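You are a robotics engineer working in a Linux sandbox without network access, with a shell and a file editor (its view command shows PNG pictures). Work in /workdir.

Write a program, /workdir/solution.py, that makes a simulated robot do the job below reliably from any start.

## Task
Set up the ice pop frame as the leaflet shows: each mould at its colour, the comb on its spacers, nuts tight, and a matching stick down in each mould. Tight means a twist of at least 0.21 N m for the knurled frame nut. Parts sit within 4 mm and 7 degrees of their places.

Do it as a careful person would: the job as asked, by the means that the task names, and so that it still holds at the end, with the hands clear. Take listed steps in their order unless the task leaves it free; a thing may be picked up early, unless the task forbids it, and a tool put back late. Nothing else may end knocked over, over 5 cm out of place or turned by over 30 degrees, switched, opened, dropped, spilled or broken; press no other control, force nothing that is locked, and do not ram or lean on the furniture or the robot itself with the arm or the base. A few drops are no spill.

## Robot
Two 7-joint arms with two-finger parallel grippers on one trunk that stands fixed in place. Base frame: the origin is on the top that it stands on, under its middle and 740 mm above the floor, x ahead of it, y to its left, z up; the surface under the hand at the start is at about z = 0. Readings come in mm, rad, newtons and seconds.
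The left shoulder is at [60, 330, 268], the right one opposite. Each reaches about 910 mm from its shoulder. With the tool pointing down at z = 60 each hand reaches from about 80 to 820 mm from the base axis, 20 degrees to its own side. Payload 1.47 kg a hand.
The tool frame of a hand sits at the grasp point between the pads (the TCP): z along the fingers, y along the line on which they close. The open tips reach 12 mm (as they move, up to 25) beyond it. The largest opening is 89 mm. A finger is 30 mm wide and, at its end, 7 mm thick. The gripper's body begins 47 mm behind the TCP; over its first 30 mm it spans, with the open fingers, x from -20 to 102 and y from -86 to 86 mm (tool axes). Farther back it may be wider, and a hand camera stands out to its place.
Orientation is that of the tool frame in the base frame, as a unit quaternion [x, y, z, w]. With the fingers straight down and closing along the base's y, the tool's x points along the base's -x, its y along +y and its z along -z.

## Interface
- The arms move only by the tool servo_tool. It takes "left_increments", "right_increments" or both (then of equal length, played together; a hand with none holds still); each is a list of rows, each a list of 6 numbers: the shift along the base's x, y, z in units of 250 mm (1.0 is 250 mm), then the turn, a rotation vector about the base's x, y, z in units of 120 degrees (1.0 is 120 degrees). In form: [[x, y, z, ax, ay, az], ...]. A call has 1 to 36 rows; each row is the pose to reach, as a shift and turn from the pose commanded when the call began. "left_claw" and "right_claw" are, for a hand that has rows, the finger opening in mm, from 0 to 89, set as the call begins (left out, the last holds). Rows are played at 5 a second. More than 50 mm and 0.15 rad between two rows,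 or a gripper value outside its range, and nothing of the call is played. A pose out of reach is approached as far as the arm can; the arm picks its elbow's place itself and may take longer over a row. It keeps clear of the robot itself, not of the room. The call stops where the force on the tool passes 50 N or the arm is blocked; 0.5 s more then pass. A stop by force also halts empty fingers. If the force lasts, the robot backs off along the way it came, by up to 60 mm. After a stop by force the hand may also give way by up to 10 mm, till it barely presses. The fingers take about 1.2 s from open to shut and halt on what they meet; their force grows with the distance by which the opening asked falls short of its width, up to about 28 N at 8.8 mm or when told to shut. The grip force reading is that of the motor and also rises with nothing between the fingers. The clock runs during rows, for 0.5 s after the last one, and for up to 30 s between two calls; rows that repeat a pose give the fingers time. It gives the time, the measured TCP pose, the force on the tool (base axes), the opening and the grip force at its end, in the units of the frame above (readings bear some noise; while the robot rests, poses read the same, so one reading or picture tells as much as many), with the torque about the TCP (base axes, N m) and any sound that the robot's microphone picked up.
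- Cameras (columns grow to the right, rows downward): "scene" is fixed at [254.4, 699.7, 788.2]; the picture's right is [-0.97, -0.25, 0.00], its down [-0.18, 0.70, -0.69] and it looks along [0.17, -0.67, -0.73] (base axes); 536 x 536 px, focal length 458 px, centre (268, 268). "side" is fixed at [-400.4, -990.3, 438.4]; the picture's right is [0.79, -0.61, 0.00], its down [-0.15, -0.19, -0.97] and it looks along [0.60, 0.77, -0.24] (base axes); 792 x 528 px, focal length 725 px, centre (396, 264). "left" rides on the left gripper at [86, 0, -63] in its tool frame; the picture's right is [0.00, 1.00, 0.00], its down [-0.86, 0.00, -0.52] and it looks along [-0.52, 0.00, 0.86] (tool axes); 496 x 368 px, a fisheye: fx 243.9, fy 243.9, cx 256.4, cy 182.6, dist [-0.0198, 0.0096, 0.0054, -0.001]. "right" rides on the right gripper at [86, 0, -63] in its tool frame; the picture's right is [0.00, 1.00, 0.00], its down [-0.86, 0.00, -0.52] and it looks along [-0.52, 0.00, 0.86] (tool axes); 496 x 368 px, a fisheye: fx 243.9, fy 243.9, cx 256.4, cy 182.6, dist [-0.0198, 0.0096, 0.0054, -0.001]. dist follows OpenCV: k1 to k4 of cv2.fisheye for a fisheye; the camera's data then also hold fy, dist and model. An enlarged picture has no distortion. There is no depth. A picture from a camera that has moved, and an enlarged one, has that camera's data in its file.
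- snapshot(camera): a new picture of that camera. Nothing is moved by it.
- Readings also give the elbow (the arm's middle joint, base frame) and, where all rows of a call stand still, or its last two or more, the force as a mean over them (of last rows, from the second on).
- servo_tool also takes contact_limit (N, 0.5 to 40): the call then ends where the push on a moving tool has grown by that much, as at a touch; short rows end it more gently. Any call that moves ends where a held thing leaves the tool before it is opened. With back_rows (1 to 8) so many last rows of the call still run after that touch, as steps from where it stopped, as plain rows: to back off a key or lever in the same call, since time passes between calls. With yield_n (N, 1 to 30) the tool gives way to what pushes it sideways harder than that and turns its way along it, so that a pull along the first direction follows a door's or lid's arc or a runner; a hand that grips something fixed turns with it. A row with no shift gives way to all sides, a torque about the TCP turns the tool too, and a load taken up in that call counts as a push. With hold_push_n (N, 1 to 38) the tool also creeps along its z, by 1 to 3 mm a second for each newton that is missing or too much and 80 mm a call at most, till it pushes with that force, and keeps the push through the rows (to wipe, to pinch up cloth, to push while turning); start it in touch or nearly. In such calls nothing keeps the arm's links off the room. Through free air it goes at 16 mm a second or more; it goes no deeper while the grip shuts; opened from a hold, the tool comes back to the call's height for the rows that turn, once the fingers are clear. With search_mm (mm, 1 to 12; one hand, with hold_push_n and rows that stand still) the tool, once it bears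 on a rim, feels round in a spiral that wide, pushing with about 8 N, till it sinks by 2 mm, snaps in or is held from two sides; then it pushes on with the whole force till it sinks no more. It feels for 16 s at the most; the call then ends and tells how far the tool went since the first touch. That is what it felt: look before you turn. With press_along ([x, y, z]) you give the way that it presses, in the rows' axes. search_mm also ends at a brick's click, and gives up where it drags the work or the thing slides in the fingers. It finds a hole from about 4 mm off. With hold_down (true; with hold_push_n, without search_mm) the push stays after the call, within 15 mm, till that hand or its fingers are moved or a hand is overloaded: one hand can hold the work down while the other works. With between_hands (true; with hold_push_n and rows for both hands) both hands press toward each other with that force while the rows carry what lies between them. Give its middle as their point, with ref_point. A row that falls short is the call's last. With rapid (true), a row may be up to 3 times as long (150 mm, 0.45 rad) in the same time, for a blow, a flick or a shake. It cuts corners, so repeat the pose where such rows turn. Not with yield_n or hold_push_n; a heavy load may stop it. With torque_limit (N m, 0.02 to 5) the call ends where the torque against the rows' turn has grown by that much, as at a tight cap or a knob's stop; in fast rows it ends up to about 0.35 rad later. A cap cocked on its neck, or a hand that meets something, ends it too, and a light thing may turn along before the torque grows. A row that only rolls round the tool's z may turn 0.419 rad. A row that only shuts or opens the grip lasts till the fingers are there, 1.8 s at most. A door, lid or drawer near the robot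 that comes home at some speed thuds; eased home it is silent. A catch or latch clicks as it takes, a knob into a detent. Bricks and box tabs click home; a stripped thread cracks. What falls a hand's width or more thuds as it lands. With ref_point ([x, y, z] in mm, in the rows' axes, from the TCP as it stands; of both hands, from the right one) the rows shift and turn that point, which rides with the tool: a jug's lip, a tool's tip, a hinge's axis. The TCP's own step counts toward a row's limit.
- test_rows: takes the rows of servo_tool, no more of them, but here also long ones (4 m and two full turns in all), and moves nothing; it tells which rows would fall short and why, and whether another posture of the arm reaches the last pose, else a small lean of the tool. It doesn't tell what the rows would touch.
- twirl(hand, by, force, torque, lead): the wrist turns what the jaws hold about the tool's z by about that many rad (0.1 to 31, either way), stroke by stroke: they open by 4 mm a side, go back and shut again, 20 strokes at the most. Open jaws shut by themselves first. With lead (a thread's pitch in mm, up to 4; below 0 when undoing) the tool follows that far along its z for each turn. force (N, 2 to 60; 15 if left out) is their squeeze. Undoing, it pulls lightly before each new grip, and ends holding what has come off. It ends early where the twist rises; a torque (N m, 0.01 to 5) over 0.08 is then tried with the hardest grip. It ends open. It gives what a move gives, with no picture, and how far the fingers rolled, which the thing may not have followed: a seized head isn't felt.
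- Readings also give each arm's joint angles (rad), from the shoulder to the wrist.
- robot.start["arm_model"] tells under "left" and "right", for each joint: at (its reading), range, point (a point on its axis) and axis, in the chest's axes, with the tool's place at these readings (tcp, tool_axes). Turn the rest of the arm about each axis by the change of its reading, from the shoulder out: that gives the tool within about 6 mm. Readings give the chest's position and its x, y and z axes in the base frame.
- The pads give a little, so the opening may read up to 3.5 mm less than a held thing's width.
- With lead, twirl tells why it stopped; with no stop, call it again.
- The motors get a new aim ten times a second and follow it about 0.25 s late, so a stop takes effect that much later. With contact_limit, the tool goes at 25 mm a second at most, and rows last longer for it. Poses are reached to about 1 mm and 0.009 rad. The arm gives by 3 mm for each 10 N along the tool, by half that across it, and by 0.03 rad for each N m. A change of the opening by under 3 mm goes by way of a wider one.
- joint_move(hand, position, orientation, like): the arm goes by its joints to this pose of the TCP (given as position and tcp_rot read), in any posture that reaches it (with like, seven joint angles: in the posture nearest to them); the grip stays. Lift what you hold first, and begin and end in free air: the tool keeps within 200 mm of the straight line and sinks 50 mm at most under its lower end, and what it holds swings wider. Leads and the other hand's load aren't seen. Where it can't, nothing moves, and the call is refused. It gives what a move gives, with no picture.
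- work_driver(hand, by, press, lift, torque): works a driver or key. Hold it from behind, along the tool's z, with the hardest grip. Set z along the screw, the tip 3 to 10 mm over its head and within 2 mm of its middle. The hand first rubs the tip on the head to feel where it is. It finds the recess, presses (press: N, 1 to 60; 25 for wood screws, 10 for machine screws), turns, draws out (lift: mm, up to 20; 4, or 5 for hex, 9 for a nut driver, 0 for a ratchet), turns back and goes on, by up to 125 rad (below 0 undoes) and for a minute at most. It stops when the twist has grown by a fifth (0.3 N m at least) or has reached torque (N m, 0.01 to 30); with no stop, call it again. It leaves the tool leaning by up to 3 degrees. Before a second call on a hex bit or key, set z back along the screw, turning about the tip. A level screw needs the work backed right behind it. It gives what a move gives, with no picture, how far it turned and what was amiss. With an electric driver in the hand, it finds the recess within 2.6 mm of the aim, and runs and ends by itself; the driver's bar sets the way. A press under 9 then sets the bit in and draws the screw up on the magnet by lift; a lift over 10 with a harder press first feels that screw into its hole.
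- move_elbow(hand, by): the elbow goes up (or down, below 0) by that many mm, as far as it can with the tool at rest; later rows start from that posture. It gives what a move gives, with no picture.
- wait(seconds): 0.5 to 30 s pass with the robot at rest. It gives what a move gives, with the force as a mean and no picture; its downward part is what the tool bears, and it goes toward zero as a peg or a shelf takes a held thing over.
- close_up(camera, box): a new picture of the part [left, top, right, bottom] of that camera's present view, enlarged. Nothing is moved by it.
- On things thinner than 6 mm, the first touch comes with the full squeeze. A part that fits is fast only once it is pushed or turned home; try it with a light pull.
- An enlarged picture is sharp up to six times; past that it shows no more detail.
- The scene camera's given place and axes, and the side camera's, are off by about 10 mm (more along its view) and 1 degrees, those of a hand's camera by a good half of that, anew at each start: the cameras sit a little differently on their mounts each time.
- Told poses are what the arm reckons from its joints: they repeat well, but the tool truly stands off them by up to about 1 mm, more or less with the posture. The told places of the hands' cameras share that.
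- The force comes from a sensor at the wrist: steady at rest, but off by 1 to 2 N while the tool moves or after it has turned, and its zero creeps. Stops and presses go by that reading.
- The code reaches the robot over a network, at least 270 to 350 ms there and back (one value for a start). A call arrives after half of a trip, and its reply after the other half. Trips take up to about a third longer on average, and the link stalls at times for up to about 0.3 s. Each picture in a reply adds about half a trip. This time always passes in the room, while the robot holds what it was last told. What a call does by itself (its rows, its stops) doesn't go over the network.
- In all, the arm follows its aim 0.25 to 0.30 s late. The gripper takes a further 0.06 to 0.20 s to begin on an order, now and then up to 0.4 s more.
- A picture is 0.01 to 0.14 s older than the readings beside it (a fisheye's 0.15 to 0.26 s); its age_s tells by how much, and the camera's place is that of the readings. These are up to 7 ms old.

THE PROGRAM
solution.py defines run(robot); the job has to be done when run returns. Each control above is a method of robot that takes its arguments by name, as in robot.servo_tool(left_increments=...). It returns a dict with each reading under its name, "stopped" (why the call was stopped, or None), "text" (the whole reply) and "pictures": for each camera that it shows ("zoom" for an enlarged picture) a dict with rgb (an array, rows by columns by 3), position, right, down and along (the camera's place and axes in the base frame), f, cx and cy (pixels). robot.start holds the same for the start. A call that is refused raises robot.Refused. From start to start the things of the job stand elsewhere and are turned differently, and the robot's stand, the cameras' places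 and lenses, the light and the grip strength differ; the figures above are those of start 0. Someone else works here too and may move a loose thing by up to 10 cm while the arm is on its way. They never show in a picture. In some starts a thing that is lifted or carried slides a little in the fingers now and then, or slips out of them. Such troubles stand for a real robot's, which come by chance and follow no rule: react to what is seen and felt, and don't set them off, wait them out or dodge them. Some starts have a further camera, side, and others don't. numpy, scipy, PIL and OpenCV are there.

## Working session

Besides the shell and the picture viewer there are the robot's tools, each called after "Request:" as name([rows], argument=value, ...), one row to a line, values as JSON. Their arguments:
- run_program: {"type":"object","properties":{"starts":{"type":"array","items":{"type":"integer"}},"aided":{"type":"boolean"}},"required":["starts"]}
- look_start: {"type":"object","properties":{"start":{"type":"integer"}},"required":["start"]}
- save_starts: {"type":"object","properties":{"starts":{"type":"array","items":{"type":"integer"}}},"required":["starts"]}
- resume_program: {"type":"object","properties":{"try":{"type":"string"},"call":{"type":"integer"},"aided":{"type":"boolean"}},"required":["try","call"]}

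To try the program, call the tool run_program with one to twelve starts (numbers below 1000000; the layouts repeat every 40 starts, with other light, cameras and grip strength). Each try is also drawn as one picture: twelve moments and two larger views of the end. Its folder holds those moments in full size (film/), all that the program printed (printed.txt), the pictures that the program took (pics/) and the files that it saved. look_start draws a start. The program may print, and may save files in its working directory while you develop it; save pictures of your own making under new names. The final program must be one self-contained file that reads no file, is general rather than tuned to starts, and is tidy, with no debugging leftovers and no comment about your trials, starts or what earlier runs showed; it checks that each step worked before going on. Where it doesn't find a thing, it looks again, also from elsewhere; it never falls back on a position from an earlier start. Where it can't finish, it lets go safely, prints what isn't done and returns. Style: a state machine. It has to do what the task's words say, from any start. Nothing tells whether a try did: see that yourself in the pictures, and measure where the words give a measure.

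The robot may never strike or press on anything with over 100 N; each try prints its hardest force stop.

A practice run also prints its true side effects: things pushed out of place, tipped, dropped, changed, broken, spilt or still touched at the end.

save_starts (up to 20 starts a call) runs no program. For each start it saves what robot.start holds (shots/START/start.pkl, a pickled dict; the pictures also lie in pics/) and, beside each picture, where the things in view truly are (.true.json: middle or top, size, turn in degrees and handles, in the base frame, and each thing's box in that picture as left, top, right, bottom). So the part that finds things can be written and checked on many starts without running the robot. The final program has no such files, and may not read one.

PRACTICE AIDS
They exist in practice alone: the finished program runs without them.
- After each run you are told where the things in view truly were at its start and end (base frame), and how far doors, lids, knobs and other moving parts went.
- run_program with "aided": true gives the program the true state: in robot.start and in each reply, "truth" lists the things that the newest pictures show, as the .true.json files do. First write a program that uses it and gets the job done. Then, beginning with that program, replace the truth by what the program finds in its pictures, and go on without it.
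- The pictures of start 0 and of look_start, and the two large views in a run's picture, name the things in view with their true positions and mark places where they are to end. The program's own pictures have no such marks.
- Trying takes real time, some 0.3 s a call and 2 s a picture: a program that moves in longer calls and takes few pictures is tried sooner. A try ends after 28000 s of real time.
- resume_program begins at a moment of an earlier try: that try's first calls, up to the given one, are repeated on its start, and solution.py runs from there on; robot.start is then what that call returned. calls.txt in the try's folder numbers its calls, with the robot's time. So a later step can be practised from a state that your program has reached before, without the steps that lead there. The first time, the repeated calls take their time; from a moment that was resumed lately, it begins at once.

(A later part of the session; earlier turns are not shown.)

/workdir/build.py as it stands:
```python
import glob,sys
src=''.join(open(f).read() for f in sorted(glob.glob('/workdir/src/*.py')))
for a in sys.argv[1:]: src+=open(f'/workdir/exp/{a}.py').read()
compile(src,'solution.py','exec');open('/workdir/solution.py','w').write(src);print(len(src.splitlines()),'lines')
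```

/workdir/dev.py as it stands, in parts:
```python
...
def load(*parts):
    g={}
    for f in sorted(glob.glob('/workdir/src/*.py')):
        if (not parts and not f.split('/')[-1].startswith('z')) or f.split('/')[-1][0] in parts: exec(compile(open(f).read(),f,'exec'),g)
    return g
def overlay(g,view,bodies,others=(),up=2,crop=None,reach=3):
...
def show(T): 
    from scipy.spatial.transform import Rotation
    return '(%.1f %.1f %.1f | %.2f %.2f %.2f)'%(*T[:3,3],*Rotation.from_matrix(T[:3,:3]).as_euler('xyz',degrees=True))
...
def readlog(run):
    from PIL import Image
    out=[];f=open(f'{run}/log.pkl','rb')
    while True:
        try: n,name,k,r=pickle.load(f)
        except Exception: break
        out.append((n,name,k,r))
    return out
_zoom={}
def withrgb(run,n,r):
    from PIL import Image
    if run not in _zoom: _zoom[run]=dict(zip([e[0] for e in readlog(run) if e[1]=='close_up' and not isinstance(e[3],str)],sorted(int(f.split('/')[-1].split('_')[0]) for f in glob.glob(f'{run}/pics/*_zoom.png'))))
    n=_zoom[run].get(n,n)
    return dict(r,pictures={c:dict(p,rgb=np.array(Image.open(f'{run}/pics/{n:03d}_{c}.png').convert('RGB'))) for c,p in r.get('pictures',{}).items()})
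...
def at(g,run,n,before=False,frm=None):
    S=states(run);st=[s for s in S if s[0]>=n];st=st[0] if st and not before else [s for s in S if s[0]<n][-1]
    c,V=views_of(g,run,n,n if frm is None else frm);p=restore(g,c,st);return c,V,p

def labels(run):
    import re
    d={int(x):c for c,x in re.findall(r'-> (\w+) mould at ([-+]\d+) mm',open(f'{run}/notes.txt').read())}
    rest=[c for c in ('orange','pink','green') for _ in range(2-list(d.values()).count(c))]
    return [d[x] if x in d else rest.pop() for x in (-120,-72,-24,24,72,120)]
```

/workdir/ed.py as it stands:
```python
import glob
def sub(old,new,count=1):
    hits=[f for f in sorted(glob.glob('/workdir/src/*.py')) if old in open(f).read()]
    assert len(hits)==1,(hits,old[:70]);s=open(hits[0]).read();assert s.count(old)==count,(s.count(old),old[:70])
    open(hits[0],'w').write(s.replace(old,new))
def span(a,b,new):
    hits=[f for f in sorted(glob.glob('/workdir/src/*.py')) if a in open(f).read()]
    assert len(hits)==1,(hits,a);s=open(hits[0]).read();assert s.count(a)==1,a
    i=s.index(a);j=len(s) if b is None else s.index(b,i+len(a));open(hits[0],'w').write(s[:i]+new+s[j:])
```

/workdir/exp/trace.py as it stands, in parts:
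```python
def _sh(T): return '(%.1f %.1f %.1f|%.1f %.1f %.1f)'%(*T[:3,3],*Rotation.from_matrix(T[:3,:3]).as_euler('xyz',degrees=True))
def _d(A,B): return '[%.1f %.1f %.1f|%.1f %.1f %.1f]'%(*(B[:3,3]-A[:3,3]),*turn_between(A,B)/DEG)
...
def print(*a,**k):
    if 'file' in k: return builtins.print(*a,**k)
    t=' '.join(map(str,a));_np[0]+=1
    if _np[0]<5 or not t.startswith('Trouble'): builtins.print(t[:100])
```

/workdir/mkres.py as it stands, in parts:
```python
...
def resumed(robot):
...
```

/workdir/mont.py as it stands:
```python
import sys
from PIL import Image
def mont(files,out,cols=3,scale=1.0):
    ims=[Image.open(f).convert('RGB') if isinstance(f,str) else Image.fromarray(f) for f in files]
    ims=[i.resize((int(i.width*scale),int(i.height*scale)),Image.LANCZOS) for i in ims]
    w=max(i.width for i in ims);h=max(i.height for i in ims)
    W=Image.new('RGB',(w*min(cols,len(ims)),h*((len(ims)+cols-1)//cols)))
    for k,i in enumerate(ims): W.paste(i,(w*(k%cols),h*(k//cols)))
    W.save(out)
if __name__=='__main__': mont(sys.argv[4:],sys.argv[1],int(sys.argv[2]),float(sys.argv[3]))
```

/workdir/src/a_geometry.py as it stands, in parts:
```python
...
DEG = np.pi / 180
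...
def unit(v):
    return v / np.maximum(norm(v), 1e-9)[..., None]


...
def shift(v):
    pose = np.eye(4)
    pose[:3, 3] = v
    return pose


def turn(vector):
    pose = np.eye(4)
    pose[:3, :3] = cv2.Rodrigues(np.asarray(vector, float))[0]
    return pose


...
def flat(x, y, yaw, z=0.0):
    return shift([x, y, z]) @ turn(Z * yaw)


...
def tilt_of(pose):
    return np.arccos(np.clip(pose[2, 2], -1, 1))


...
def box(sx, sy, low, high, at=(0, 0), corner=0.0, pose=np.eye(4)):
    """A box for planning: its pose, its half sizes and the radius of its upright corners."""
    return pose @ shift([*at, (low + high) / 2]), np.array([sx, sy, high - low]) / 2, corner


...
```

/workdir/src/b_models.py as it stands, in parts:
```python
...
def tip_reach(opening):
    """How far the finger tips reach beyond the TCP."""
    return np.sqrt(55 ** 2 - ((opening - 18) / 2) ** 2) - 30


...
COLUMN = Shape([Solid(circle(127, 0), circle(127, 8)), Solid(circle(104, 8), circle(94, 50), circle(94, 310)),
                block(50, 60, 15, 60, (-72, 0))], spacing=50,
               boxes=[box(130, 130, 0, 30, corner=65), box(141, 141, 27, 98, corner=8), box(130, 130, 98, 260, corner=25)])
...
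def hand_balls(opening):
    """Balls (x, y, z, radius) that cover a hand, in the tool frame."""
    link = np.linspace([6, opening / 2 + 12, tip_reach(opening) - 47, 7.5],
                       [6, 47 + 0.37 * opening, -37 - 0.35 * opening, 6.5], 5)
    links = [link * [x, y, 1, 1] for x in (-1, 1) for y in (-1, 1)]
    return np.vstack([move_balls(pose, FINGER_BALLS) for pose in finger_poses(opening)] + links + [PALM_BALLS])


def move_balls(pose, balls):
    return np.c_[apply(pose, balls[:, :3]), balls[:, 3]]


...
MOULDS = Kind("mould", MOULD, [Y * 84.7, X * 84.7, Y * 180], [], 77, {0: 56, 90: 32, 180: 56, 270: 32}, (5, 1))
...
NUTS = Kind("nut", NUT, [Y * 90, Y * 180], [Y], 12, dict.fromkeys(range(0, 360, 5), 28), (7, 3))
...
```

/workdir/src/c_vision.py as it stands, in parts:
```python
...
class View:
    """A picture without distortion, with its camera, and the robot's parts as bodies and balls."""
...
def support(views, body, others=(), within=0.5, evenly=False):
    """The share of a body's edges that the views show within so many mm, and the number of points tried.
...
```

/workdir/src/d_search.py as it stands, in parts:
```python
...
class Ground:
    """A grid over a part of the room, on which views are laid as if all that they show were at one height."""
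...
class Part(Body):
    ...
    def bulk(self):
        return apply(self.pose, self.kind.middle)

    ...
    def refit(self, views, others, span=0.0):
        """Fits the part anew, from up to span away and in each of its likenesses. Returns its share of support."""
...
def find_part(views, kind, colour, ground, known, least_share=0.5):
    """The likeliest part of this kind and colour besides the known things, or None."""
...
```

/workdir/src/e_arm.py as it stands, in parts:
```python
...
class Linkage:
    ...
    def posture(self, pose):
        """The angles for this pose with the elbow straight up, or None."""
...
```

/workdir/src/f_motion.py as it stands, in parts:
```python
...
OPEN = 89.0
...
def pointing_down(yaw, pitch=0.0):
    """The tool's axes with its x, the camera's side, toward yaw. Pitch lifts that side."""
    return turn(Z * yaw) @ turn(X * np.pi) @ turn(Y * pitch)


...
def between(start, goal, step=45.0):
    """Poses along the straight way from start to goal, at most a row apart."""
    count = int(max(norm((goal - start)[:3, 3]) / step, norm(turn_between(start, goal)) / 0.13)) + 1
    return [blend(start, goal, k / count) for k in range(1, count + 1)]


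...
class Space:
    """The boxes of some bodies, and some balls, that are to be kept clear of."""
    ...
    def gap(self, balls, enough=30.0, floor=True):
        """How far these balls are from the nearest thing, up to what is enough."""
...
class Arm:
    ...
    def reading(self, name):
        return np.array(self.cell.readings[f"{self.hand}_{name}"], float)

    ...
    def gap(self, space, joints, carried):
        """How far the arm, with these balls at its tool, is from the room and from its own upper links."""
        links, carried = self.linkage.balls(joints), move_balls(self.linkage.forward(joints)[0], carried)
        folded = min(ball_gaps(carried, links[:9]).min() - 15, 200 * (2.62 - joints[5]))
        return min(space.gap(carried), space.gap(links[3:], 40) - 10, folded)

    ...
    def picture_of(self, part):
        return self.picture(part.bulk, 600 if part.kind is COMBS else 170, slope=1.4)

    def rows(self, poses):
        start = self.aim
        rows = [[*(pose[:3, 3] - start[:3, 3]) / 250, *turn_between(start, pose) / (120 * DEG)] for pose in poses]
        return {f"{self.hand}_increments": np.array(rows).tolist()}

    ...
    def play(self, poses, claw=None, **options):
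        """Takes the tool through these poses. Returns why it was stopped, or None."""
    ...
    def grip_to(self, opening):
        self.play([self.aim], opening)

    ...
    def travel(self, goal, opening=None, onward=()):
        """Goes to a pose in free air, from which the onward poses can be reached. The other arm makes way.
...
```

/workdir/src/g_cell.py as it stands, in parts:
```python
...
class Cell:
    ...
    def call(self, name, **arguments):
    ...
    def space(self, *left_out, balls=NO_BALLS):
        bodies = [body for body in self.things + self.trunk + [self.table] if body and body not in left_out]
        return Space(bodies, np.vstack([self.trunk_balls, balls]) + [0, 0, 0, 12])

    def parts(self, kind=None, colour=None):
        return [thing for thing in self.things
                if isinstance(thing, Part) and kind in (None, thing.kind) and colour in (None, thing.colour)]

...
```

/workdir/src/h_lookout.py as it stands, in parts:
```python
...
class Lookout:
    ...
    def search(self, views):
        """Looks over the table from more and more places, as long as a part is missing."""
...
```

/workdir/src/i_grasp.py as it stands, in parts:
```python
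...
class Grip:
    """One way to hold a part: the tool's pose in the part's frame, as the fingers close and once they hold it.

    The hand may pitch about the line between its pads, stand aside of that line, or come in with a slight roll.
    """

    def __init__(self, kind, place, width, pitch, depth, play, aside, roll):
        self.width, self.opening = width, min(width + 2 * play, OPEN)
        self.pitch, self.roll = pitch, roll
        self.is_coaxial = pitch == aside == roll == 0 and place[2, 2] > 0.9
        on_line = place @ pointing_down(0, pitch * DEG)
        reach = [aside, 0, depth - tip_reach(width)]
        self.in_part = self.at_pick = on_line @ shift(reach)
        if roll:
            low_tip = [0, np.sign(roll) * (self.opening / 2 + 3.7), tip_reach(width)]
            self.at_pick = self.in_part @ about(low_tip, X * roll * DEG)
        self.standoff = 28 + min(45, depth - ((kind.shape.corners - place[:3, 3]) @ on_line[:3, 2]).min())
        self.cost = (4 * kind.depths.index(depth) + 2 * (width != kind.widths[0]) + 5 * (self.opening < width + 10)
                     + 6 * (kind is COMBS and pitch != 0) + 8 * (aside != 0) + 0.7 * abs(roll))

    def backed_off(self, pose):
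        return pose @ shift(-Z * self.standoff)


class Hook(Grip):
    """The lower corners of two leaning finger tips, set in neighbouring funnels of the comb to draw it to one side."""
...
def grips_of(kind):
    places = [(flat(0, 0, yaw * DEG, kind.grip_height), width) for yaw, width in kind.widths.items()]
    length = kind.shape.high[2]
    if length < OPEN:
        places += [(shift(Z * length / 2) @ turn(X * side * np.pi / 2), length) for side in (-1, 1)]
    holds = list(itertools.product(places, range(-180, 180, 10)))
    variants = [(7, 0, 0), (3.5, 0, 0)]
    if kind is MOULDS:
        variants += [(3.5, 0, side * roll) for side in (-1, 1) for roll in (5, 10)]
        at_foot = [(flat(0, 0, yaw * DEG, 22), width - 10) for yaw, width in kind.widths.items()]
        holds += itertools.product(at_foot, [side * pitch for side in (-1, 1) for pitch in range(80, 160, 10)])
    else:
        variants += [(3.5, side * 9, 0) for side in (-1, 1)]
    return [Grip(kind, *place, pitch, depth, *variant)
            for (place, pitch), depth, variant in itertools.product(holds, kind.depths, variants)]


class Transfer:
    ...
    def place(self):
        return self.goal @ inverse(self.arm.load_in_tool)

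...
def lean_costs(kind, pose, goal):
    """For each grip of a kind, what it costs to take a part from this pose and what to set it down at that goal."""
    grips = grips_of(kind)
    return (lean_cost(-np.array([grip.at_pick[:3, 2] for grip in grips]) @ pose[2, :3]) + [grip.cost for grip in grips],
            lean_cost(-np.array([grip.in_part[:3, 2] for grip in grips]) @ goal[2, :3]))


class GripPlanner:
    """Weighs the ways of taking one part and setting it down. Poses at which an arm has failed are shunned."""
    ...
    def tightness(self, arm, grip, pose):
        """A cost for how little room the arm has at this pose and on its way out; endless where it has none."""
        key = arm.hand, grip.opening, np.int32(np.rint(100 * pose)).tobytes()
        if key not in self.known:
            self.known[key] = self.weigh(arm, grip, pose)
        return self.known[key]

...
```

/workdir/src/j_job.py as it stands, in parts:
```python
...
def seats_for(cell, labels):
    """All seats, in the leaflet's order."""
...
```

```bash
cd /workdir && cat > d39.py <<'E'
from dev import *
g=load();globals().update(g)
c,V,p=at(g,'runs/025_start60',264)
nut=[p for p in c.parts(NUTS) if not p.seat][0];P=GripPlanner(c,nut,[])
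R=[];R2=[]
def ev(pose,op):
        B=move_balls(pose,hand_balls(op));gp=P.space.gap(B,floor=False)
        if gp<-8: return
        G=[P.space.gap(b[None],floor=False) for b in B];k=np.argmin(G)
        A=[]
        for arm in c.arms:
            j=arm.linkage.posture(shift(Z*8)@pose);A.append(-99 if j is None else round(arm.gap(P.space,j,hand_balls(op)),1))
        return (round(min(max(A),gp),1),round(gp,1),hand_balls(op)[k].round().tolist(),A)
for yaw in range(0,360,10):
    for lean in range(-50,61,10):
      for roll in (-20,-10,0,10,20):
        pose=shift(nut.pose[:3,3]+Z*(18+4.5))@pointing_down(yaw*DEG,lean*DEG)@turn(X*roll*DEG)@shift([10.5*np.sign(lean),0,4.5-tip_reach(0)])
        r=ev(pose,0.)
        if r: R.append((*r,yaw,lean,roll))
      for aside in (-17,-13,-9,0,9,13,17):
        gr=Grip(NUTS,flat(0,0,yaw*DEG,12),28,lean,3,3.5,aside,0)
        r=ev(shift(nut.pose[:3,3])@gr.at_pick,gr.opening)
        if r: R2.append((*r,yaw,lean,aside))
for X_ in (R,R2):
  for r in sorted(X_,reverse=True)[:10]: print(*r)
  print()
E
python3 d39.py | sed 's/np.float64//g'
```

```text
-3.1 -3.1 [6.0, 30.0, -30.0, 7.0] [(-3.1), (-3.1)] 300 40 -20
-3.1 -3.1 [3.0, -10.0, 10.0, 5.0] [(-3.1), (-3.1)] 120 -50 20
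-3.1 -3.1 [-3.0, 10.0, 10.0, 5.0] [(-3.1), (-3.1)] 300 50 -20
-3.1 -3.1 [-6.0, -30.0, -30.0, 7.0] [(-3.1), (-3.1)] 120 -40 20
-3.5 -3.4 [-3.0, 10.0, 10.0, 5.0] [(-3.5), -99] 290 60 -20
-3.7 -3.7 [3.0, -10.0, 10.0, 5.0] [-99, (-3.7)] 100 -40 10
-3.7 -3.7 [-3.0, 10.0, 10.0, 5.0] [(-3.6), (-3.7)] 280 40 -10
-4.0 -4.0 [0.0, 31.0, -66.0, 22.0] [-99, (-3.8)] 110 -50 20
-4.0 -4.0 [0.0, -31.0, -66.0, 22.0] [-99, (-3.8)] 290 50 -20
-4.1 -4.1 [3.0, -10.0, 10.0, 5.0] [-99, (-4.1)] 100 -50 10

-4.1 -0.5 [86.0, 0.0, -63.0, 20.0] [(-4.1), -99] 280 40 -17
-4.2 -0.1 [-11.0, -21.0, 0.0, 4.0] [-99, (-4.2)] 100 -40 17
-4.7 -0.4 [11.0, 21.0, 0.0, 4.0] [(-4.7), -99] 280 50 -13
-5.2 -1.5 [-11.0, -21.0, 0.0, 4.0] [-99, (-5.2)] 110 -40 17
-5.3 -1.5 [11.0, 21.0, 0.0, 4.0] [(-5.3), -99] 290 40 -17
-6.3 -3.3 [11.0, 21.0, 0.0, 4.0] [(-6.3), -99] 280 30 -17
-6.5 -3.3 [-11.0, -21.0, 0.0, 4.0] [-99, (-6.5)] 100 -30 17
-6.6 2.2 [6.0, -60.0, -49.0, 6.0] [(-6.6), -99] 280 50 -17
-6.7 -3.9 [11.0, 21.0, 0.0, 4.0] [(-6.7), -99] 280 40 -13
-6.7 -3.9 [-11.0, -21.0, 0.0, 4.0] [-99, (-6.7)] 100 -40 13
```

```bash
cd /workdir && cat exp/col.py | cut -c1-220; grep -l "" runs/02[0-3]*/printed.txt | head -30 | tr '\n' ' '
```

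```text
import re
def run(robot):
    c=Cell(Logged(robot));L,R=c.arms;out=[]
    def probe(a,bearing,z,lean,yaw,far=170,step=3.2):
        o=turn(Z*bearing*DEG)[:3,0];base=R.linkage.shoulder*[1,1,0]+Z*z
        rot=turn(np.cross(Z,o)*lean*DEG)@pointing_down((bearing+yaw)*DEG)
        poses=[shift(base+o*(far+40)+Z*120)@rot]+[shift(base+o*(far-step*k))@rot for k in range(35)]
        t=c.call('test_rows',**a.rows(poses))['text'];m=re.search(r'\(row (\d+): ([^;]*);',t)
        out.append((a.hand,a.opening,bearing,z,lean,yaw,m and int(m[1]),m and m[2],m and poses[int(m[1])-1],t))
    q=np.array([-1.2,0.0,0,1.9,0,np.pi-1.9,0]);R.take_posture(q,R.linkage.forward(q)[0])
    P=shift([260,-180,300])@pointing_down(-60*DEG);L.take_posture(L.linkage.posture(P),P)
    for op in (30,70):
        L.grip_to(op)
        for b,z,lean,yaw in itertools.product((30,80),(10,25,40,60,100),(15,30,50),(0,180,-90)):
            if b==30 or lean==30: probe(L,b,z,lean,yaw)
    P=shift([300,200,350])@pointing_down(-60*DEG);L.take_posture(L.linkage.posture(P),P)
    R.grip_to(30)
    for z,lean,yaw in itertools.product((10,25,40,60,100),(30,45,60),(10,170)): probe(R,-60,z,lean,yaw,200,4)
    pickle.dump(out,open('col.pkl','wb'))
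runs/021_start0/printed.txt runs/021_start15/printed.txt runs/021_start3/printed.txt runs/021_start33/printed.txt runs/022_start42/printed.txt runs/022_start43/printed.txt runs/022_start45/printed.txt runs/022_start46/printed.txt runs/022_start47/printed.txt runs/022_start50/printed.txt runs/022_start52/printed.txt runs/022_start54/printed.txt runs/022_start56/printed.txt runs/022_start61/printed.txt runs/022_start67/printed.txt runs/022_start72/printed.txt 
```

```bash
cd /workdir && f=$(ls runs/*/col.pkl | tail -1); echo $f; python3 - $f <<'E'
import pickle,sys,numpy as np
D=pickle.load(open(sys.argv[1],'rb'))
print(D[0][-1][:400])
for d in D:
    if d[0]=='left' and d[1]<40: print(d[2:7],d[7],None if d[8] is None else round(np.hypot(d[8][0,3]-60,d[8][1,3]+330)),end=' | ')
E
```

```text
runs/023_start0/col.pkl
left hand would fall short: row 22, 23, 24, 25, 26, 27, 28, 29, 30, 31, 32, 33, 34, 35, 36 (row 22: the arm would meet the other arm; short by 6.0 mm and 0.0 rad; no clear posture reaches the last pose from here)
(30, 10, 15, 0, 22) the arm would meet the other arm 106 | (30, 10, 15, 180, 1) the arm would meet the other arm 210 | (30, 10, 15, -90, 15) the arm would meet the robot's body 129 | (30, 10, 30, 0, 30) the arm would meet the robot's body 81 | (30, 10, 30, 180, 19) the arm would meet the robot's body 116 | (30, 10, 30, -90, 20) the arm would meet the robot's body 113 | (30, 10, 50, 0, 32) the arm would meet the robot's body 74 | (30, 10, 50, 180, 31) the arm would meet the robot's body 77 | (30, 10, 50, -90, 25) the arm would meet the robot's body 97 | (30, 25, 15, 0, 20) the arm would meet the other arm 113 | (30, 25, 15, 180, 1) the arm would meet the other arm 210 | (30, 25, 15, -90, 15) the arm would meet the robot's body 129 | (30, 25, 30, 0, 27)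 the arm would meet the robot's body 90 | (30, 25, 30, 180, 19) the arm would meet the robot's body 116 | (30, 25, 30, -90, 21) the arm would meet the robot's body 109 | (30, 25, 50, 0, 26) the arm would meet the robot's body 93 | (30, 25, 50, 180, 27) the arm would meet the robot's body 90 | (30, 25, 50, -90, 21) the arm would meet the robot's body 109 | (30, 40, 15, 0, 19) the arm would meet the other arm 116 | (30, 40, 15, 180, 1) the arm would meet the other arm 210 | (30, 40, 15, -90, 18) the arm would meet the other arm 119 | (30, 40, 30, 0, 24) the arm would meet the robot's body 100 | (30, 40, 30, 180, 19) the arm would meet the robot's body 116 | (30, 40, 30, -90, 21) the arm would meet the robot's body 109 | (30, 40, 50, 0, 22) the arm would meet the robot's body 106 | (30, 40, 50, 180, 22) the arm would meet the robot's body 106 | (30, 40, 50, -90, 21) the arm would meet the robot's body 109 | (30, 60, 15, 0, 17) the arm would meet the other arm 122 | (30, 60, 15, 180, 1) the arm would meet the other arm 210 | (30, 60, 15, -90, 13) the arm would meet the other arm 135 | (30, 60, 30, 0, 23) the arm would meet the robot's body 103 | (30, 60, 30, 180, 19) the arm would meet the robot's body 116 | (30, 60, 30, -90, 21) the arm would meet the robot's body 109 | (30, 60, 50, 0, 22) the arm would meet the robot's body 106 | (30, 60, 50, 180, 22) the arm would meet the robot's body 106 | (30, 60, 50, -90, 21) the arm would meet the robot's body 109 | (30, 100, 15, 0, 10) the arm would meet the other arm 145 | (30, 100, 15, 180, 1) the arm would meet the other arm 210 | (30, 100, 15, -90, 10) the arm would meet the other arm 145 | (30, 100, 30, 0, 21) the arm would meet the other arm 109 | (30, 100, 30, 180, 2) the arm would meet the other arm 170 | (30, 100, 30, -90,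 22) the arm would meet the robot's body 106 | (30, 100, 50, 0, 24) the arm would meet the robot's body 100 | (30, 100, 50, 180, 14) the arm would meet the other arm 132 | (30, 100, 50, -90, 25) the arm would meet the robot's body 97 | (80, 10, 30, 0, 33) the arm would meet the robot's body 71 | (80, 10, 30, 180, 21) the arm would meet the robot's body 109 | (80, 10, 30, -90, 24) the arm would meet the robot's body 100 | (80, 25, 30, 0, 31) the arm would meet the robot's body 77 | (80, 25, 30, 180, 21) the arm would meet the robot's body 109 | (80, 25, 30, -90, 25) the arm would meet the robot's body 97 | (80, 40, 30, 0, 28) the arm would meet the robot's body 87 | (80, 40, 30, 180, 21) the arm would meet the robot's body 109 | (80, 40, 30, -90, 24) the arm would meet the robot's body 100 | (80, 60, 30, 0, 27) the arm would meet the robot's body 90 | (80, 60, 30, 180, 19) the arm would meet the other arm 116 | (80, 60, 30, -90, 24) the arm would meet the robot's body 100 | (80, 100, 30, 0, 27) the arm would meet the robot's body 90 | (80, 100, 30, 180, 20) the arm would meet the other arm 113 | (80, 100, 30, -90, 25) the arm would meet the robot's body 97 | 
```

```bash
cd /workdir && python3 - <<'E'
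from ed import *
sub('''    The hand may pitch about the line between its pads, stand aside of that line, or come in with a slight roll.
    """

    def __init__(self, kind, place, width, pitch, depth, play, aside, roll):
        self.width, self.opening = width, min(width + 2 * play, OPEN)
        self.pitch, self.roll = pitch, roll
        self.is_coaxial = pitch == aside == roll == 0 and place[2, 2] > 0.9
        on_line = place @ pointing_down(0, pitch * DEG)
        reach = [aside, 0, depth - tip_reach(width)]
        self.in_part = self.at_pick = on_line @ shift(reach)
        if roll:
''','''    The hand may pitch about the line between its pads, stand aside of that line, or come in with a slight roll.
    With a sweep it stands off along that line, and one finger draws the part that far to the middle as it closes.
    """

    def __init__(self, kind, place, width, pitch, depth, play=3.5, aside=0, roll=0, sweep=0):
        self.width, self.opening = width, min(width + 2 * (play + abs(sweep)), OPEN)
        self.pitch, self.roll = pitch, roll
        self.is_coaxial = pitch == aside == roll == sweep == 0 and place[2, 2] > 0.9
        on_line = place @ pointing_down(0, pitch * DEG)
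        self.in_part = on_line @ shift([aside, 0, depth - tip_reach(width)])
        self.at_pick = self.in_part @ shift(Y * sweep)
        if roll:
''')
sub("+ 8 * (aside != 0) + 0.7 * abs(roll))","+ 8 * (aside != 0) + 0.7 * abs(roll) + abs(sweep))")
sub('''    variants = [(7, 0, 0), (3.5, 0, 0)]
    if kind is MOULDS:
        variants += [(3.5, 0, side * roll) for side in (-1, 1) for roll in (5, 10)]
''','''    variants = [{"play": 7}, {}]
    if kind.is_round:
        variants += [{"aside": aside, "sweep": sweep} for aside in (-9, 9) for sweep in (-25, 25)]
    if kind is MOULDS:
        variants += [{"roll": roll} for roll in (-10, -5, 5, 10)]
''')
sub("variants += [(3.5, side * 9, 0) for side in (-1, 1)]",'variants += [{"aside": aside} for aside in (-9, 9)]')
sub("Grip(kind, *place, pitch, depth, *variant)","Grip(kind, *place, pitch, depth, **variant)")
E
cat > d39.py <<'E'
from dev import *
import time
g=load();globals().update(g)
c,V,p=at(g,'runs/025_start60',264);c.seats=seats_for(c,labels('runs/025_start60'))
nut=[p for p in c.parts(NUTS) if not p.seat][0];P=GripPlanner(c,nut,[])
t=time.time();print(len(grips_of(NUTS)),time.time()-t)
now,_=lean_costs(NUTS,nut.pose,nut.pose);R=[]
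for gr,n in zip(grips_of(NUTS),now):
    if n<np.inf:
        for a in c.arms:
            x=P.tightness(a,gr,nut.pose@gr.at_pick)
            if x<np.inf: R.append((round(x,1),round(n,1),a.hand,gr.opening,show(nut.pose@gr.at_pick)))
print(len(R),time.time()-t)
for r in sorted(R)[:8]: print(*r)
E
python3 d39.py
```

```text
42624 0.5624408721923828
0 5.746299505233765
```

```bash
cd /workdir && cat > d39.py <<'E'
from dev import *
g=load();globals().update(g)
c,V,p=at(g,'runs/025_start60',264)
nut=[p for p in c.parts(NUTS) if not p.seat][0];P=GripPlanner(c,nut,[])
R=[];R2=[]
def ev(pose,op):
        B=move_balls(pose,hand_balls(op));gp=P.space.gap(B,floor=False)
        if gp<-8: return
        G=[P.space.gap(b[None],floor=False) for b in B];k=np.argmin(G)
        A=[]
        for arm in c.arms:
            j=arm.linkage.posture(shift(Z*8)@pose);A.append(-99 if j is None else round(arm.gap(P.space,j,hand_balls(op)),1))
        return (round(min(max(A),gp),1),round(gp,1),hand_balls(op)[k].round().tolist(),A)
for yaw in range(0,360,10):
    for lean in range(-50,61,10):
      for aside in (-9,9):
       for sweep in (-25,-12,12,25):
        gr=Grip(NUTS,flat(0,0,yaw*DEG,12),28,lean,3,3.5,aside,0,sweep)
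        r=ev(shift(nut.pose[:3,3])@gr.at_pick,gr.opening)
        if r: R2.append((*r,yaw,lean,aside,sweep))
      for op in (30.,60.,89.):
       for side in (-1,1):
        for roll in (-10,0,10):
          pose=shift(nut.pose[:3,3]+Z*(18+4.5))@pointing_down(yaw*DEG,lean*DEG)@turn(X*roll*DEG)@shift([10.5*np.sign(lean),side*(op/2+3.7),4.5-tip_reach(op)])
          r=ev(pose,op)
          if r: R.append((*r,yaw,lean,roll,op,side))
for X_ in (R,R2):
  for r in sorted(X_,reverse=True)[:8]: print(*r)
  print()
E
python3 d39.py | sed 's/np.float64//g'
```

```text
-0.4 -0.4 [-11.0, 48.0, 8.0, 4.0] [(-0.4), (-0.4)] 70 -40 0 89.0 -1
-2.0 0.5 [-11.0, 48.0, 8.0, 4.0] [-99, (-2.0)] 70 -50 0 89.0 -1
-2.1 -2.1 [-38.0, 0.0, -92.0, 20.0] [(-2.1), -99] 70 -30 0 89.0 -1
-2.3 -2.3 [-38.0, 0.0, -92.0, 20.0] [(-2.2), (-2.2)] 70 -30 10 89.0 -1
-2.4 -2.4 [-11.0, -34.0, 17.0, 4.0] [-99, (-2.4)] 60 -50 -10 60.0 -1
-2.5 -2.5 [6.0, 80.0, -68.0, 6.0] [(-1.3), (-1.3)] 80 -50 10 89.0 -1
-2.9 -2.9 [6.0, -74.0, -60.0, 7.0] [(-2.4), -99] 190 -10 10 89.0 1
-3.0 -3.0 [-11.0, 48.0, 8.0, 4.0] [(-3.0), (-3.0)] 60 -40 -10 89.0 -1

-1.7 -1.7 [-11.0, -46.0, 10.0, 4.0] [(-1.7), (-1.7)] 70 -30 -9 -25
-3.3 -3.3 [6.0, 66.0, -50.0, 7.0] [(-1.4), -99] 70 -20 9 -25
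-3.7 -3.7 [-6.0, 60.0, -42.0, 7.0] [(-2.2), -99] 160 10 -9 25
-3.9 -3.9 [6.0, 66.0, -50.0, 7.0] [(2.2), (2.2)] 60 -30 -9 -25
-4.5 -4.5 [86.0, 0.0, -63.0, 20.0] [(-3.2), -99] 170 10 -9 12
-4.6 -2.8 [6.0, -78.0, -67.0, 6.0] [(-4.6), -99] 270 60 -9 25
-4.9 -4.9 [0.0, -31.0, -66.0, 22.0] [(-2.5), -99] 170 0 -9 25
-6.1 -6.1 [-38.0, 0.0, -92.0, 20.0] [(-6.1), -99] 80 -20 9 -25
```

```bash
cd /workdir && cat > exp/x2.py <<'E'
import re
def run(robot):
    job=resumed(robot);c=job.cell
    nut=[p for p in c.parts(NUTS) if not p.seat][0]
    wide=Space(c.trunk[1:]);COLUMN.boxes[1]=box(112,112,27,98,corner=8)
    P=GripPlanner(c,nut,[]);out=[];dice=np.random.default_rng(0)
    for arm in c.arms:
        C=[]
        for g,n in zip(grips_of(NUTS),lean_costs(NUTS,nut.pose,nut.pose)[0]):
            if n<np.inf and P.tightness(arm,g,nut.pose@g.at_pick)<np.inf:
                C.append((wide.gap(move_balls(nut.pose@g.at_pick,hand_balls(g.opening)),floor=False),g))
        C.sort(key=lambda x:-x[0]);print(arm.hand,len(C))
        C=C[:40]+[C[k] for k in dice.permutation(np.arange(40,len(C)))[:30]] if len(C)>40 else C
        arm.travel(shift([200,-170,220])@pointing_down(70*DEG,-25*DEG))
        for op in sorted({g.opening for _,g in C}):
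            arm.grip_to(op)
            for gap,g in C:
                if g.opening!=op: continue
                pick=nut.pose@g.at_pick
                t=c.call('test_rows',**arm.rows([shift(Z*60)@pick@shift(-Z*90),g.backed_off(pick),pick]))['text']
                out.append((arm.hand,op,gap,pick,t))
    pickle.dump(out,open('col.pkl','wb'))
E
python3 build.py logtail trace res x2
```

```text
2365 lines
```

Request:
resume_program(try="runs/025_start60", call=264)

```text
start 60: the program ran to its end; ended at 617 s after 9 calls; force stops 0; side effects: none; picture: runs/028_start60/film.png
truly, at the start (base frame, mm): ice pop frame middle [392.0, 84.0, 65.0], turned -84.0 degrees; orange pop mould middle [403.0, 385.0, 50.0], turned -90.0 degrees; pink pop mould middle [317.0, 325.0, 50.0], turned -90.0 degrees; green pop mould middle [255.0, 557.0, 42.0], turned -5.0 degrees; orange pop mould middle [317.0, 385.0, 50.0], turned -90.0 degrees; green pop mould middle [533.0, 286.0, 42.0], turned 50.0 degrees; pink pop mould middle [416.0, 536.0, 42.0], turned -83.0 degrees; orange pop stick middle [220.0, -295.0, 62.0], turned -91.0 degrees; pink pop stick middle [281.0, -248.0, 62.0], turned -91.0 degrees; green pop stick middle [280.0, -296.0, 62.0], turned -91.0 degrees; orange pop stick middle [282.0, -200.0, 62.0], turned -91.0 degrees; green pop stick middle [222.0, -199.0, 62.0], turned -91.0 degrees; pink pop stick middle [221.0, -247.0, 62.0], turned -91.0 degrees; stick comb middle [257.0, 35.0, 6.0], turned -79.0 degrees; spacer middle [168.0, 223.0, 11.0], turned 4.0 degrees; spacer middle [158.0, -74.0, 11.0], turned 82.0 degrees
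truly, at the end (base frame, mm): ice pop frame middle [392.0, 84.0, 65.0], turned -84.0 degrees; orange pop mould middle [396.0, 60.0, 52.0], turned -84.0 degrees; pink pop mould middle [405.0, -36.0, 52.0], turned -84.0 degrees; green pop mould middle [390.0, 108.0, 52.0], turned -84.0 degrees; orange pop mould middle [381.0, 203.0, 52.0], turned -84.0 degrees; green pop mould middle [401.0, 12.0, 52.0], turned 96.0 degrees; pink pop mould middle [386.0, 155.0, 52.0], turned -84.0 degrees; orange pop stick middle [220.0, -295.0, 62.0], turned -91.0 degrees; pink pop stick middle [281.0, -248.0, 62.0], turned -91.0 degrees; green pop stick middle [280.0, -296.0, 62.0], turned -91.0 degrees; orange pop stick middle [282.0, -200.0, 62.0], turned -91.0 degrees; green pop stick middle [222.0, -199.0, 62.0], turned -91.0 degrees; pink pop stick middle [221.0, -247.0, 62.0], turned -91.0 degrees; stick comb middle [393.0, 85.0, 108.0], turned -84.0 degrees; spacer middle [410.0, -85.0, 91.0], turned 98.0 degrees; knurled frame nut middle [375.0, 253.0, 123.0], turned 125.0 degrees
left 0
right 0
```

```bash
cd /workdir && python3 - <<'E'
from dev import *
import re
D=pickle.load(open(sorted(glob.glob('runs/*/col.pkl'))[-1],'rb'))
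ok=[d for d in D if 'fall short' not in d[-1]];print(len(D),len(ok))
for d in sorted(D,key=lambda d:-d[2])[:24]+sorted(ok,key=lambda d:d[2])[:12]:
    m=re.search(r'\(row (\d+): ([^;]*); short by ([\d.]+)',d[-1])
    print(d[0],d[1],round(d[2],1),show(d[3]),m and (m[1],m[2][-12:],m[3]))
E
```

```text
0 0
```

```bash
cd /workdir && cat > d39.py <<'E'
from dev import *
from scipy.optimize import minimize
g=load();globals().update(g)
c,V,p=at(g,'runs/025_start60',264)
nut=[p for p in c.parts(NUTS) if not p.seat][0];P=GripPlanner(c,nut,[])
hb=hand_balls.__wrapped__
def grip(x):
    yaw,lean,aside,sweep,depth,roll=x
    gr=Grip(NUTS,flat(0,0,yaw*DEG,12),28,lean,3,3.5,aside,0,sweep)
    return shift(nut.pose[:3,3])@gr.at_pick@shift(Z*depth),gr.opening
def press(x):
    yaw,lean,aside,op,depth,roll=x;side=np.sign(op);op=abs(op)*3.3
    pose=pointing_down(yaw*DEG,lean*DEG)@turn(X*roll*DEG)@shift([11.3*np.sign(lean),side*(op/2+3.7),3.7-tip_reach(op)])
    return shift(nut.pose[:3,3]+Z*(18+3.7)+np.array([.5,.85,0])*aside*.8)@pose,op
dice=np.random.default_rng(0)
lo,hi=np.array([[-30,-65,-9,-27,-2,-30],[390,65,9,27,2,30.]])
for f in (grip,press):
    def ev(x):
        pose,op=f(np.clip(x,lo,hi));return -P.space.gap(move_balls(pose,hb(op)))
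    X0=sorted(dice.uniform(lo,hi,(6000,6)),key=ev)[:25]
    R=sorted([minimize(ev,x,method='Nelder-Mead',options=dict(maxfev=500)) for x in X0],key=lambda r:r.fun)
    for r in R[:10]:
        x=np.clip(r.x,lo,hi);pose,op=f(x)
        print(f.__name__,round(-r.fun,1),x.round(),[None if (j:=a.linkage.posture(pose)) is None else int(a.gap(P.space,j,hb(op))) for a in c.arms])
E
python3 d39.py | sed 's/np.float64//g'
```

```text
grip 0.8 [ 56. -26.  -9. -27.  -2.  14.] [0, None]
grip 0.8 [166.   9.  -9.  15.   1.  -1.] [0, None]
grip 0.6 [167.   9.  -9.  15.  -1.  30.] [0, None]
grip 0.2 [ 77. -26.   2. -27.  -2.  20.] [0, None]
grip 0.1 [ 72. -28.  -7. -27.  -2.  -3.] [0, None]
grip -0.1 [177.   3.  -9.  27.   0.   0.] [0, None]
grip -0.1 [ 76. -26.   1. -27.  -1.  -1.] [0, None]
grip -0.2 [ 76. -26.   0. -27.  -1.   1.] [0, None]
grip -0.6 [ 74. -27.  -3. -27.   1. -12.] [0, None]
grip -2.2 [272.  65.  -3.  16.  -2. -29.] [-3, None]
press 9.5 [187.  -0.   9.   3.   2.  30.] [None, 9]
press 9.3 [188.  -0.   9.  27.  -0.   5.] [9, None]
press 6.5 [177.  -0.   9.   3.  -0.  18.] [6, None]
press 4.8 [314.  65.   9.  -0.  -2. -30.] [-16, None]
press 4.8 [314.  65.   9.  -0.   2. -30.] [-17, None]
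press 4.7 [315.  65.   9.  -0.  -0. -30.] [-19, None]
press 4.7 [242.  65.   9.  27.  -2.  16.] [2, None]
press 4.6 [242.  65.   9.  27.   1.  16.] [2, None]
press 4.4 [308.  65.   9.  -0.   2. -25.] [-14, None]
press 4.1 [ 74. -39.   9. -27.   0.   3.] [4, 3]
```

```bash
cd /workdir && cat > exp/x2.py <<'E'
def run(robot):
    job=resumed(robot);c=job.cell
    nut=[p for p in c.parts(NUTS) if not p.seat][0]
    for arm,op,roll,d,F in ((c.arms[0],89.,5,Y*25,3),(c.arms[1],10.,30,Y*25,3),(c.arms[1],10.,30,Y*25,8)):
        g=Hook(0,1,22,1);g.width=g.opening=op
        pose=shift(nut.pose[:3,3]+Z*(18+3.7)+np.array([.5,.85,0])*5)@pointing_down(187*DEG,0)@turn(X*roll*DEG)@shift([0,(op/2+3.7),3.7-tip_reach(op)])
        print(move_balls(pose,hand_balls(op))[[0,24],2],GripPlanner(c,nut,[]).tightness(arm,g,pose))
        try: arm.travel(g.backed_off(pose),op,between(g.backed_off(pose),pose))
        except Trouble as e: print(e);continue
        print(bool(arm.play(between(arm.aim,shift(Z*4)@pose)+[shift(Z*h)@pose for h in (2,0,-2,-4)],contact_limit=3)),_d(pose,arm.pose),arm.reading('wrist_force'))
        print(arm.play([arm.aim]*3+between(arm.aim,shift(d)@arm.aim,5),hold_push_n=F,press_along=[0,0,-1]),_d(pose,arm.pose),arm.reading('wrist_force'))
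        arm.aim=arm.pose
        arm.play(between(arm.aim,g.backed_off(arm.aim),20),max(op,40))
        print(nut.refit([arm.picture_of(nut)],c.things,span=30),_sh(nut.pose))
E
python3 build.py logtail trace res x2
```

```text
2357 lines
```

Request:
resume_program(try="runs/025_start60", call=264)

```text
start 60: the program ran to its end; ended at 646 s after 28 calls; force stops 0; side effects: none; picture: runs/029_start60/film.png
truly, at the start (base frame, mm): ice pop frame middle [392.0, 84.0, 65.0], turned -84.0 degrees; orange pop mould middle [403.0, 385.0, 50.0], turned -90.0 degrees; pink pop mould middle [317.0, 325.0, 50.0], turned -90.0 degrees; green pop mould middle [255.0, 557.0, 42.0], turned -5.0 degrees; orange pop mould middle [317.0, 385.0, 50.0], turned -90.0 degrees; green pop mould middle [533.0, 286.0, 42.0], turned 50.0 degrees; pink pop mould middle [416.0, 536.0, 42.0], turned -83.0 degrees; orange pop stick middle [220.0, -295.0, 62.0], turned -91.0 degrees; pink pop stick middle [281.0, -248.0, 62.0], turned -91.0 degrees; green pop stick middle [280.0, -296.0, 62.0], turned -91.0 degrees; orange pop stick middle [282.0, -200.0, 62.0], turned -91.0 degrees; green pop stick middle [222.0, -199.0, 62.0], turned -91.0 degrees; pink pop stick middle [221.0, -247.0, 62.0], turned -91.0 degrees; stick comb middle [257.0, 35.0, 6.0], turned -79.0 degrees; spacer middle [168.0, 223.0, 11.0], turned 4.0 degrees; spacer middle [158.0, -74.0, 11.0], turned 82.0 degrees
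truly, at the end (base frame, mm): ice pop frame middle [392.0, 84.0, 65.0], turned -84.0 degrees; orange pop mould middle [396.0, 60.0, 52.0], turned -84.0 degrees; pink pop mould middle [405.0, -36.0, 52.0], turned -84.0 degrees; green pop mould middle [390.0, 108.0, 52.0], turned -84.0 degrees; orange pop mould middle [381.0, 203.0, 52.0], turned -84.0 degrees; green pop mould middle [401.0, 12.0, 52.0], turned 96.0 degrees; pink pop mould middle [386.0, 155.0, 52.0], turned -84.0 degrees; orange pop stick middle [220.0, -295.0, 62.0], turned -91.0 degrees; pink pop stick middle [281.0, -248.0, 62.0], turned -91.0 degrees; green pop stick middle [280.0, -296.0, 62.0], turned -91.0 degrees; orange pop stick middle [282.0, -200.0, 62.0], turned -91.0 degrees; green pop stick middle [222.0, -199.0, 62.0], turned -91.0 degrees; pink pop stick middle [221.0, -247.0, 62.0], turned -91.0 degrees; stick comb middle [393.0, 85.0, 108.0], turned -84.0 degrees; spacer middle [410.0, -85.0, 91.0], turned 98.0 degrees; knurled frame nut middle [375.0, 253.0, 123.0], turned 125.0 degrees
[13.2981864 21.7      ] inf
True [0.0 -0.7 -0.2|-0.4 0.2 0.2] [-0.4  0.7  2. ]
None [0.1 25.1 -1.5|-0.1 0.1 0.2] [-0.2  0.   0. ]
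0.41072847682119207 (144.7 -262.2 0.0|0.0 -0.0 -143.0)
[13.  21.7] 6.290586211447193
True [-0.1 0.1 -0.9|0.2 0.2 -0.2] [-0.1 -0.3  0.5]
None [0.0 25.5 -5.9|0.0 0.1 -0.1] [ 0.3 -0.2 -0.2]
0.7617218543046357 (140.6 -274.1 0.0|0.0 -0.0 -143.0)
[13.  21.7] inf
True [-0.2 -0.3 0.7|-0.2 -0.3 -0.2] [-0.1  0.2  0.9]
None [-0.4 25.2 -3.5|-0.1 -0.2 0.3] [-0.3 -0.5  0.1]
0.4066666666666666 (141.5 -263.2 0.0|0.0 -0.0 -143.0)
```

```bash
cd /workdir && ls runs/029_start60/pics | head; python3 mont.py v/a.png 3 0.8 runs/029_start60/pics/*zoom.png
```

```text
304_zoom.json
304_zoom.png
314_zoom.json
314_zoom.png
326_zoom.json
326_zoom.png
333_zoom.json
333_zoom.png
```

View /workdir/v/a.png

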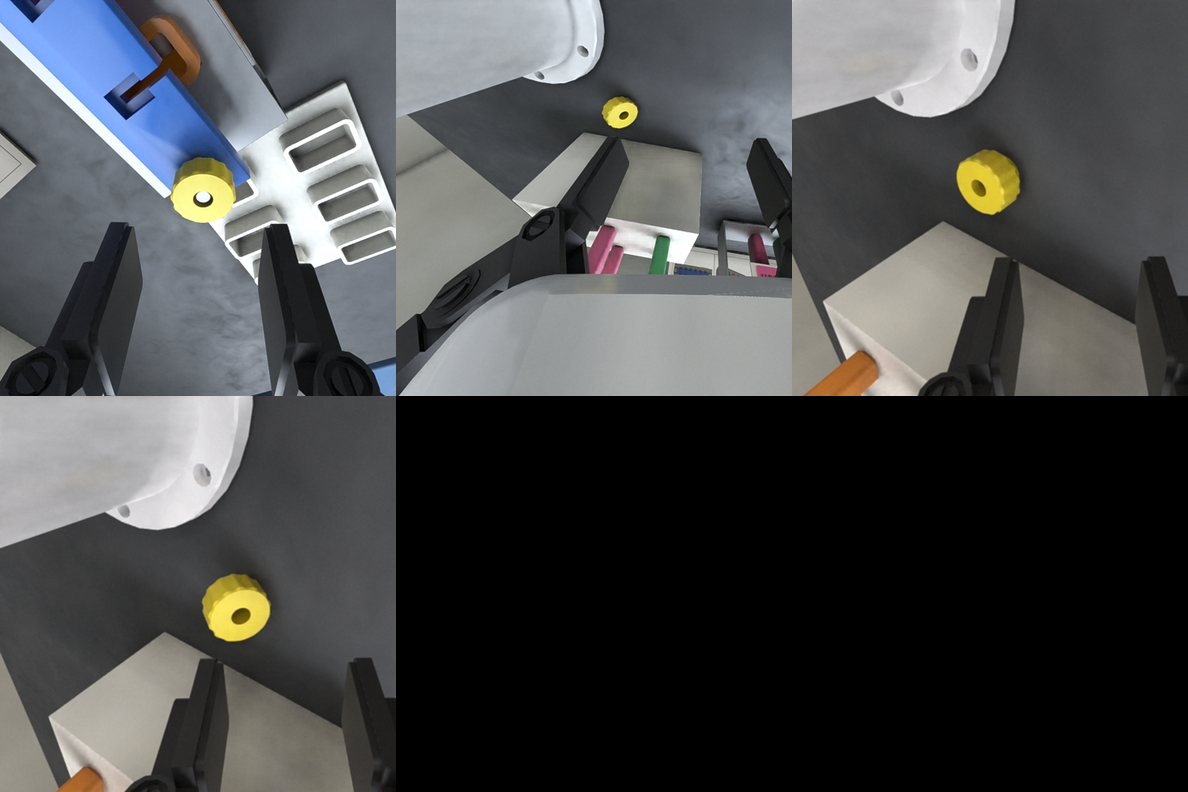

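```bash
cd /workdir && cat > d40.py <<'E'
from dev import *
import dev
g=load();globals().update(g)
run='runs/029_start60'
L=readlog(run);ns=[e[0] for e in L if e[1]=='close_up'];dev._zoom[run]=dict(zip(ns,(314,326,333)))
c0,_,_=at(g,'runs/025_start60',264)
ims=[]
NUTS.rests.append(turn(Y*50*DEG))
for n,name,k,r in L:
    if name!='close_up': continue
    a=c0.arms[k['camera']=='right'];v=View(withrgb(run,n,r)['pictures']['zoom'],a.mount)
    K=[b for b in c0.things if not(isinstance(b,Part) and b.kind is NUTS)]
    p=find_part([v],NUTS,'yellow',Ground(flat(140,-270,0),(160,160),3.0),K,0.2)
    print(p and (show(p.pose),p.bulk.round(1),tilt_of(p.pose)/DEG,support([v],p,K)))
    if p: ims.append(overlay(g,v,[p],K,up=6,crop=350))
cv2.imwrite('v/a.png',np.hstack(ims)[...,::-1])
E
python3 d40.py
```

```text
('(141.8 -267.7 6.9 | 0.00 50.00 96.54)', array([ 141. , -260.9,   12.7]), np.float64(50.0000008312911), (np.float64(0.9191176470588234), np.float64(136.0)))
('(140.6 -274.1 0.0 | -0.00 -0.00 19.89)', array([ 140.6, -274.1,    9. ]), np.float64(0.0), (np.float64(0.7516339869281046), np.float64(153.0)))
('(140.8 -270.1 6.9 | 0.00 50.00 98.31)', array([ 139.8, -263.2,   12.7]), np.float64(49.9999999999878), (np.float64(0.782608695652174), np.float64(138.0)))
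```

View /workdir/v/a.png

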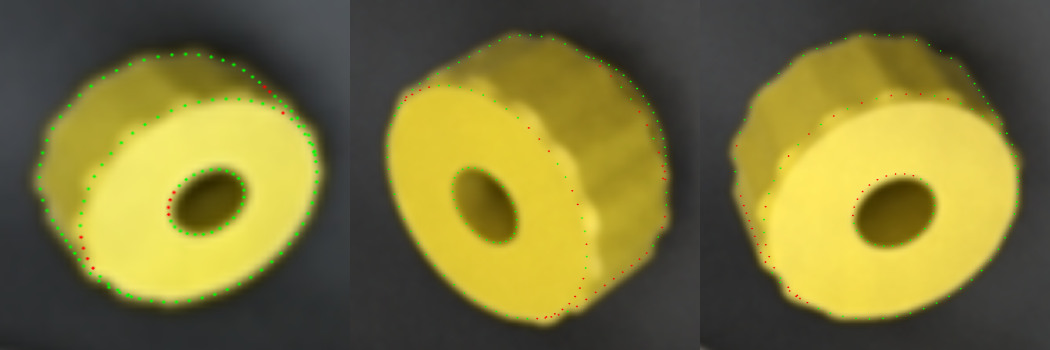

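```bash
cd /workdir && cat > exp/x2.py <<'E'
def run(robot):
    job=resumed(robot);c=job.cell
    nut=[p for p in c.parts(NUTS) if not p.seat][0]
    for d,F,back in ((Y*25,3,10),(Y*35,3,10),(unit(np.array([-.3,1,0]))*35,2,5),(unit(np.array([-.3,1,0]))*35,2,0)):
        best=None;P=GripPlanner(c,nut,[])
        for arm,op,yaw,pitch,roll in itertools.product(c.arms,(89.,30.),range(0,360,15),(-40,-20,0,20,40),(-25,-8,8,25)):
            g=Hook(0,1,22,1);g.width=g.opening=op
            pose=shift(nut.pose[:3,3]+Z*(18+3.7)-unit(d)*back)@pointing_down(yaw*DEG,pitch*DEG)@turn(X*roll*DEG)@shift([11.3*np.sign(pitch),-np.sign(roll)*(op/2+3.7),3.7-tip_reach(op)])
            t=P.tightness(arm,g,pose)+abs(pitch)/10+abs(roll)/10
            if t<np.inf and (best is None or t<best[0]): best=(t,op,yaw,pitch,roll,arm,pose,g)
        print(best and best[:5]);t,op,yaw,pitch,roll,arm,pose,g=best
        try: arm.travel(g.backed_off(pose),op,between(g.backed_off(pose),pose))
        except Trouble as e: print(e);continue
        print(bool(arm.play(between(arm.aim,shift(Z*4)@pose)+[shift(Z*h)@pose for h in (2,0,-2,-4)],contact_limit=2)),_d(pose,arm.pose),arm.reading('wrist_force'))
        print(arm.play([arm.aim]*3+between(arm.aim,shift(d)@arm.aim,5),hold_push_n=F,press_along=[0,0,-1]),_d(pose,arm.pose),arm.reading('wrist_force'))
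        arm.aim=arm.pose
        arm.play(between(arm.aim,g.backed_off(arm.aim),20),max(op,40))
        nut.pose=shift(d)@nut.pose
        print(nut.refit([arm.picture_of(nut)],c.things,span=30),_sh(nut.pose))
E
python3 build.py logtail trace res x2
```

```text
2362 lines
```

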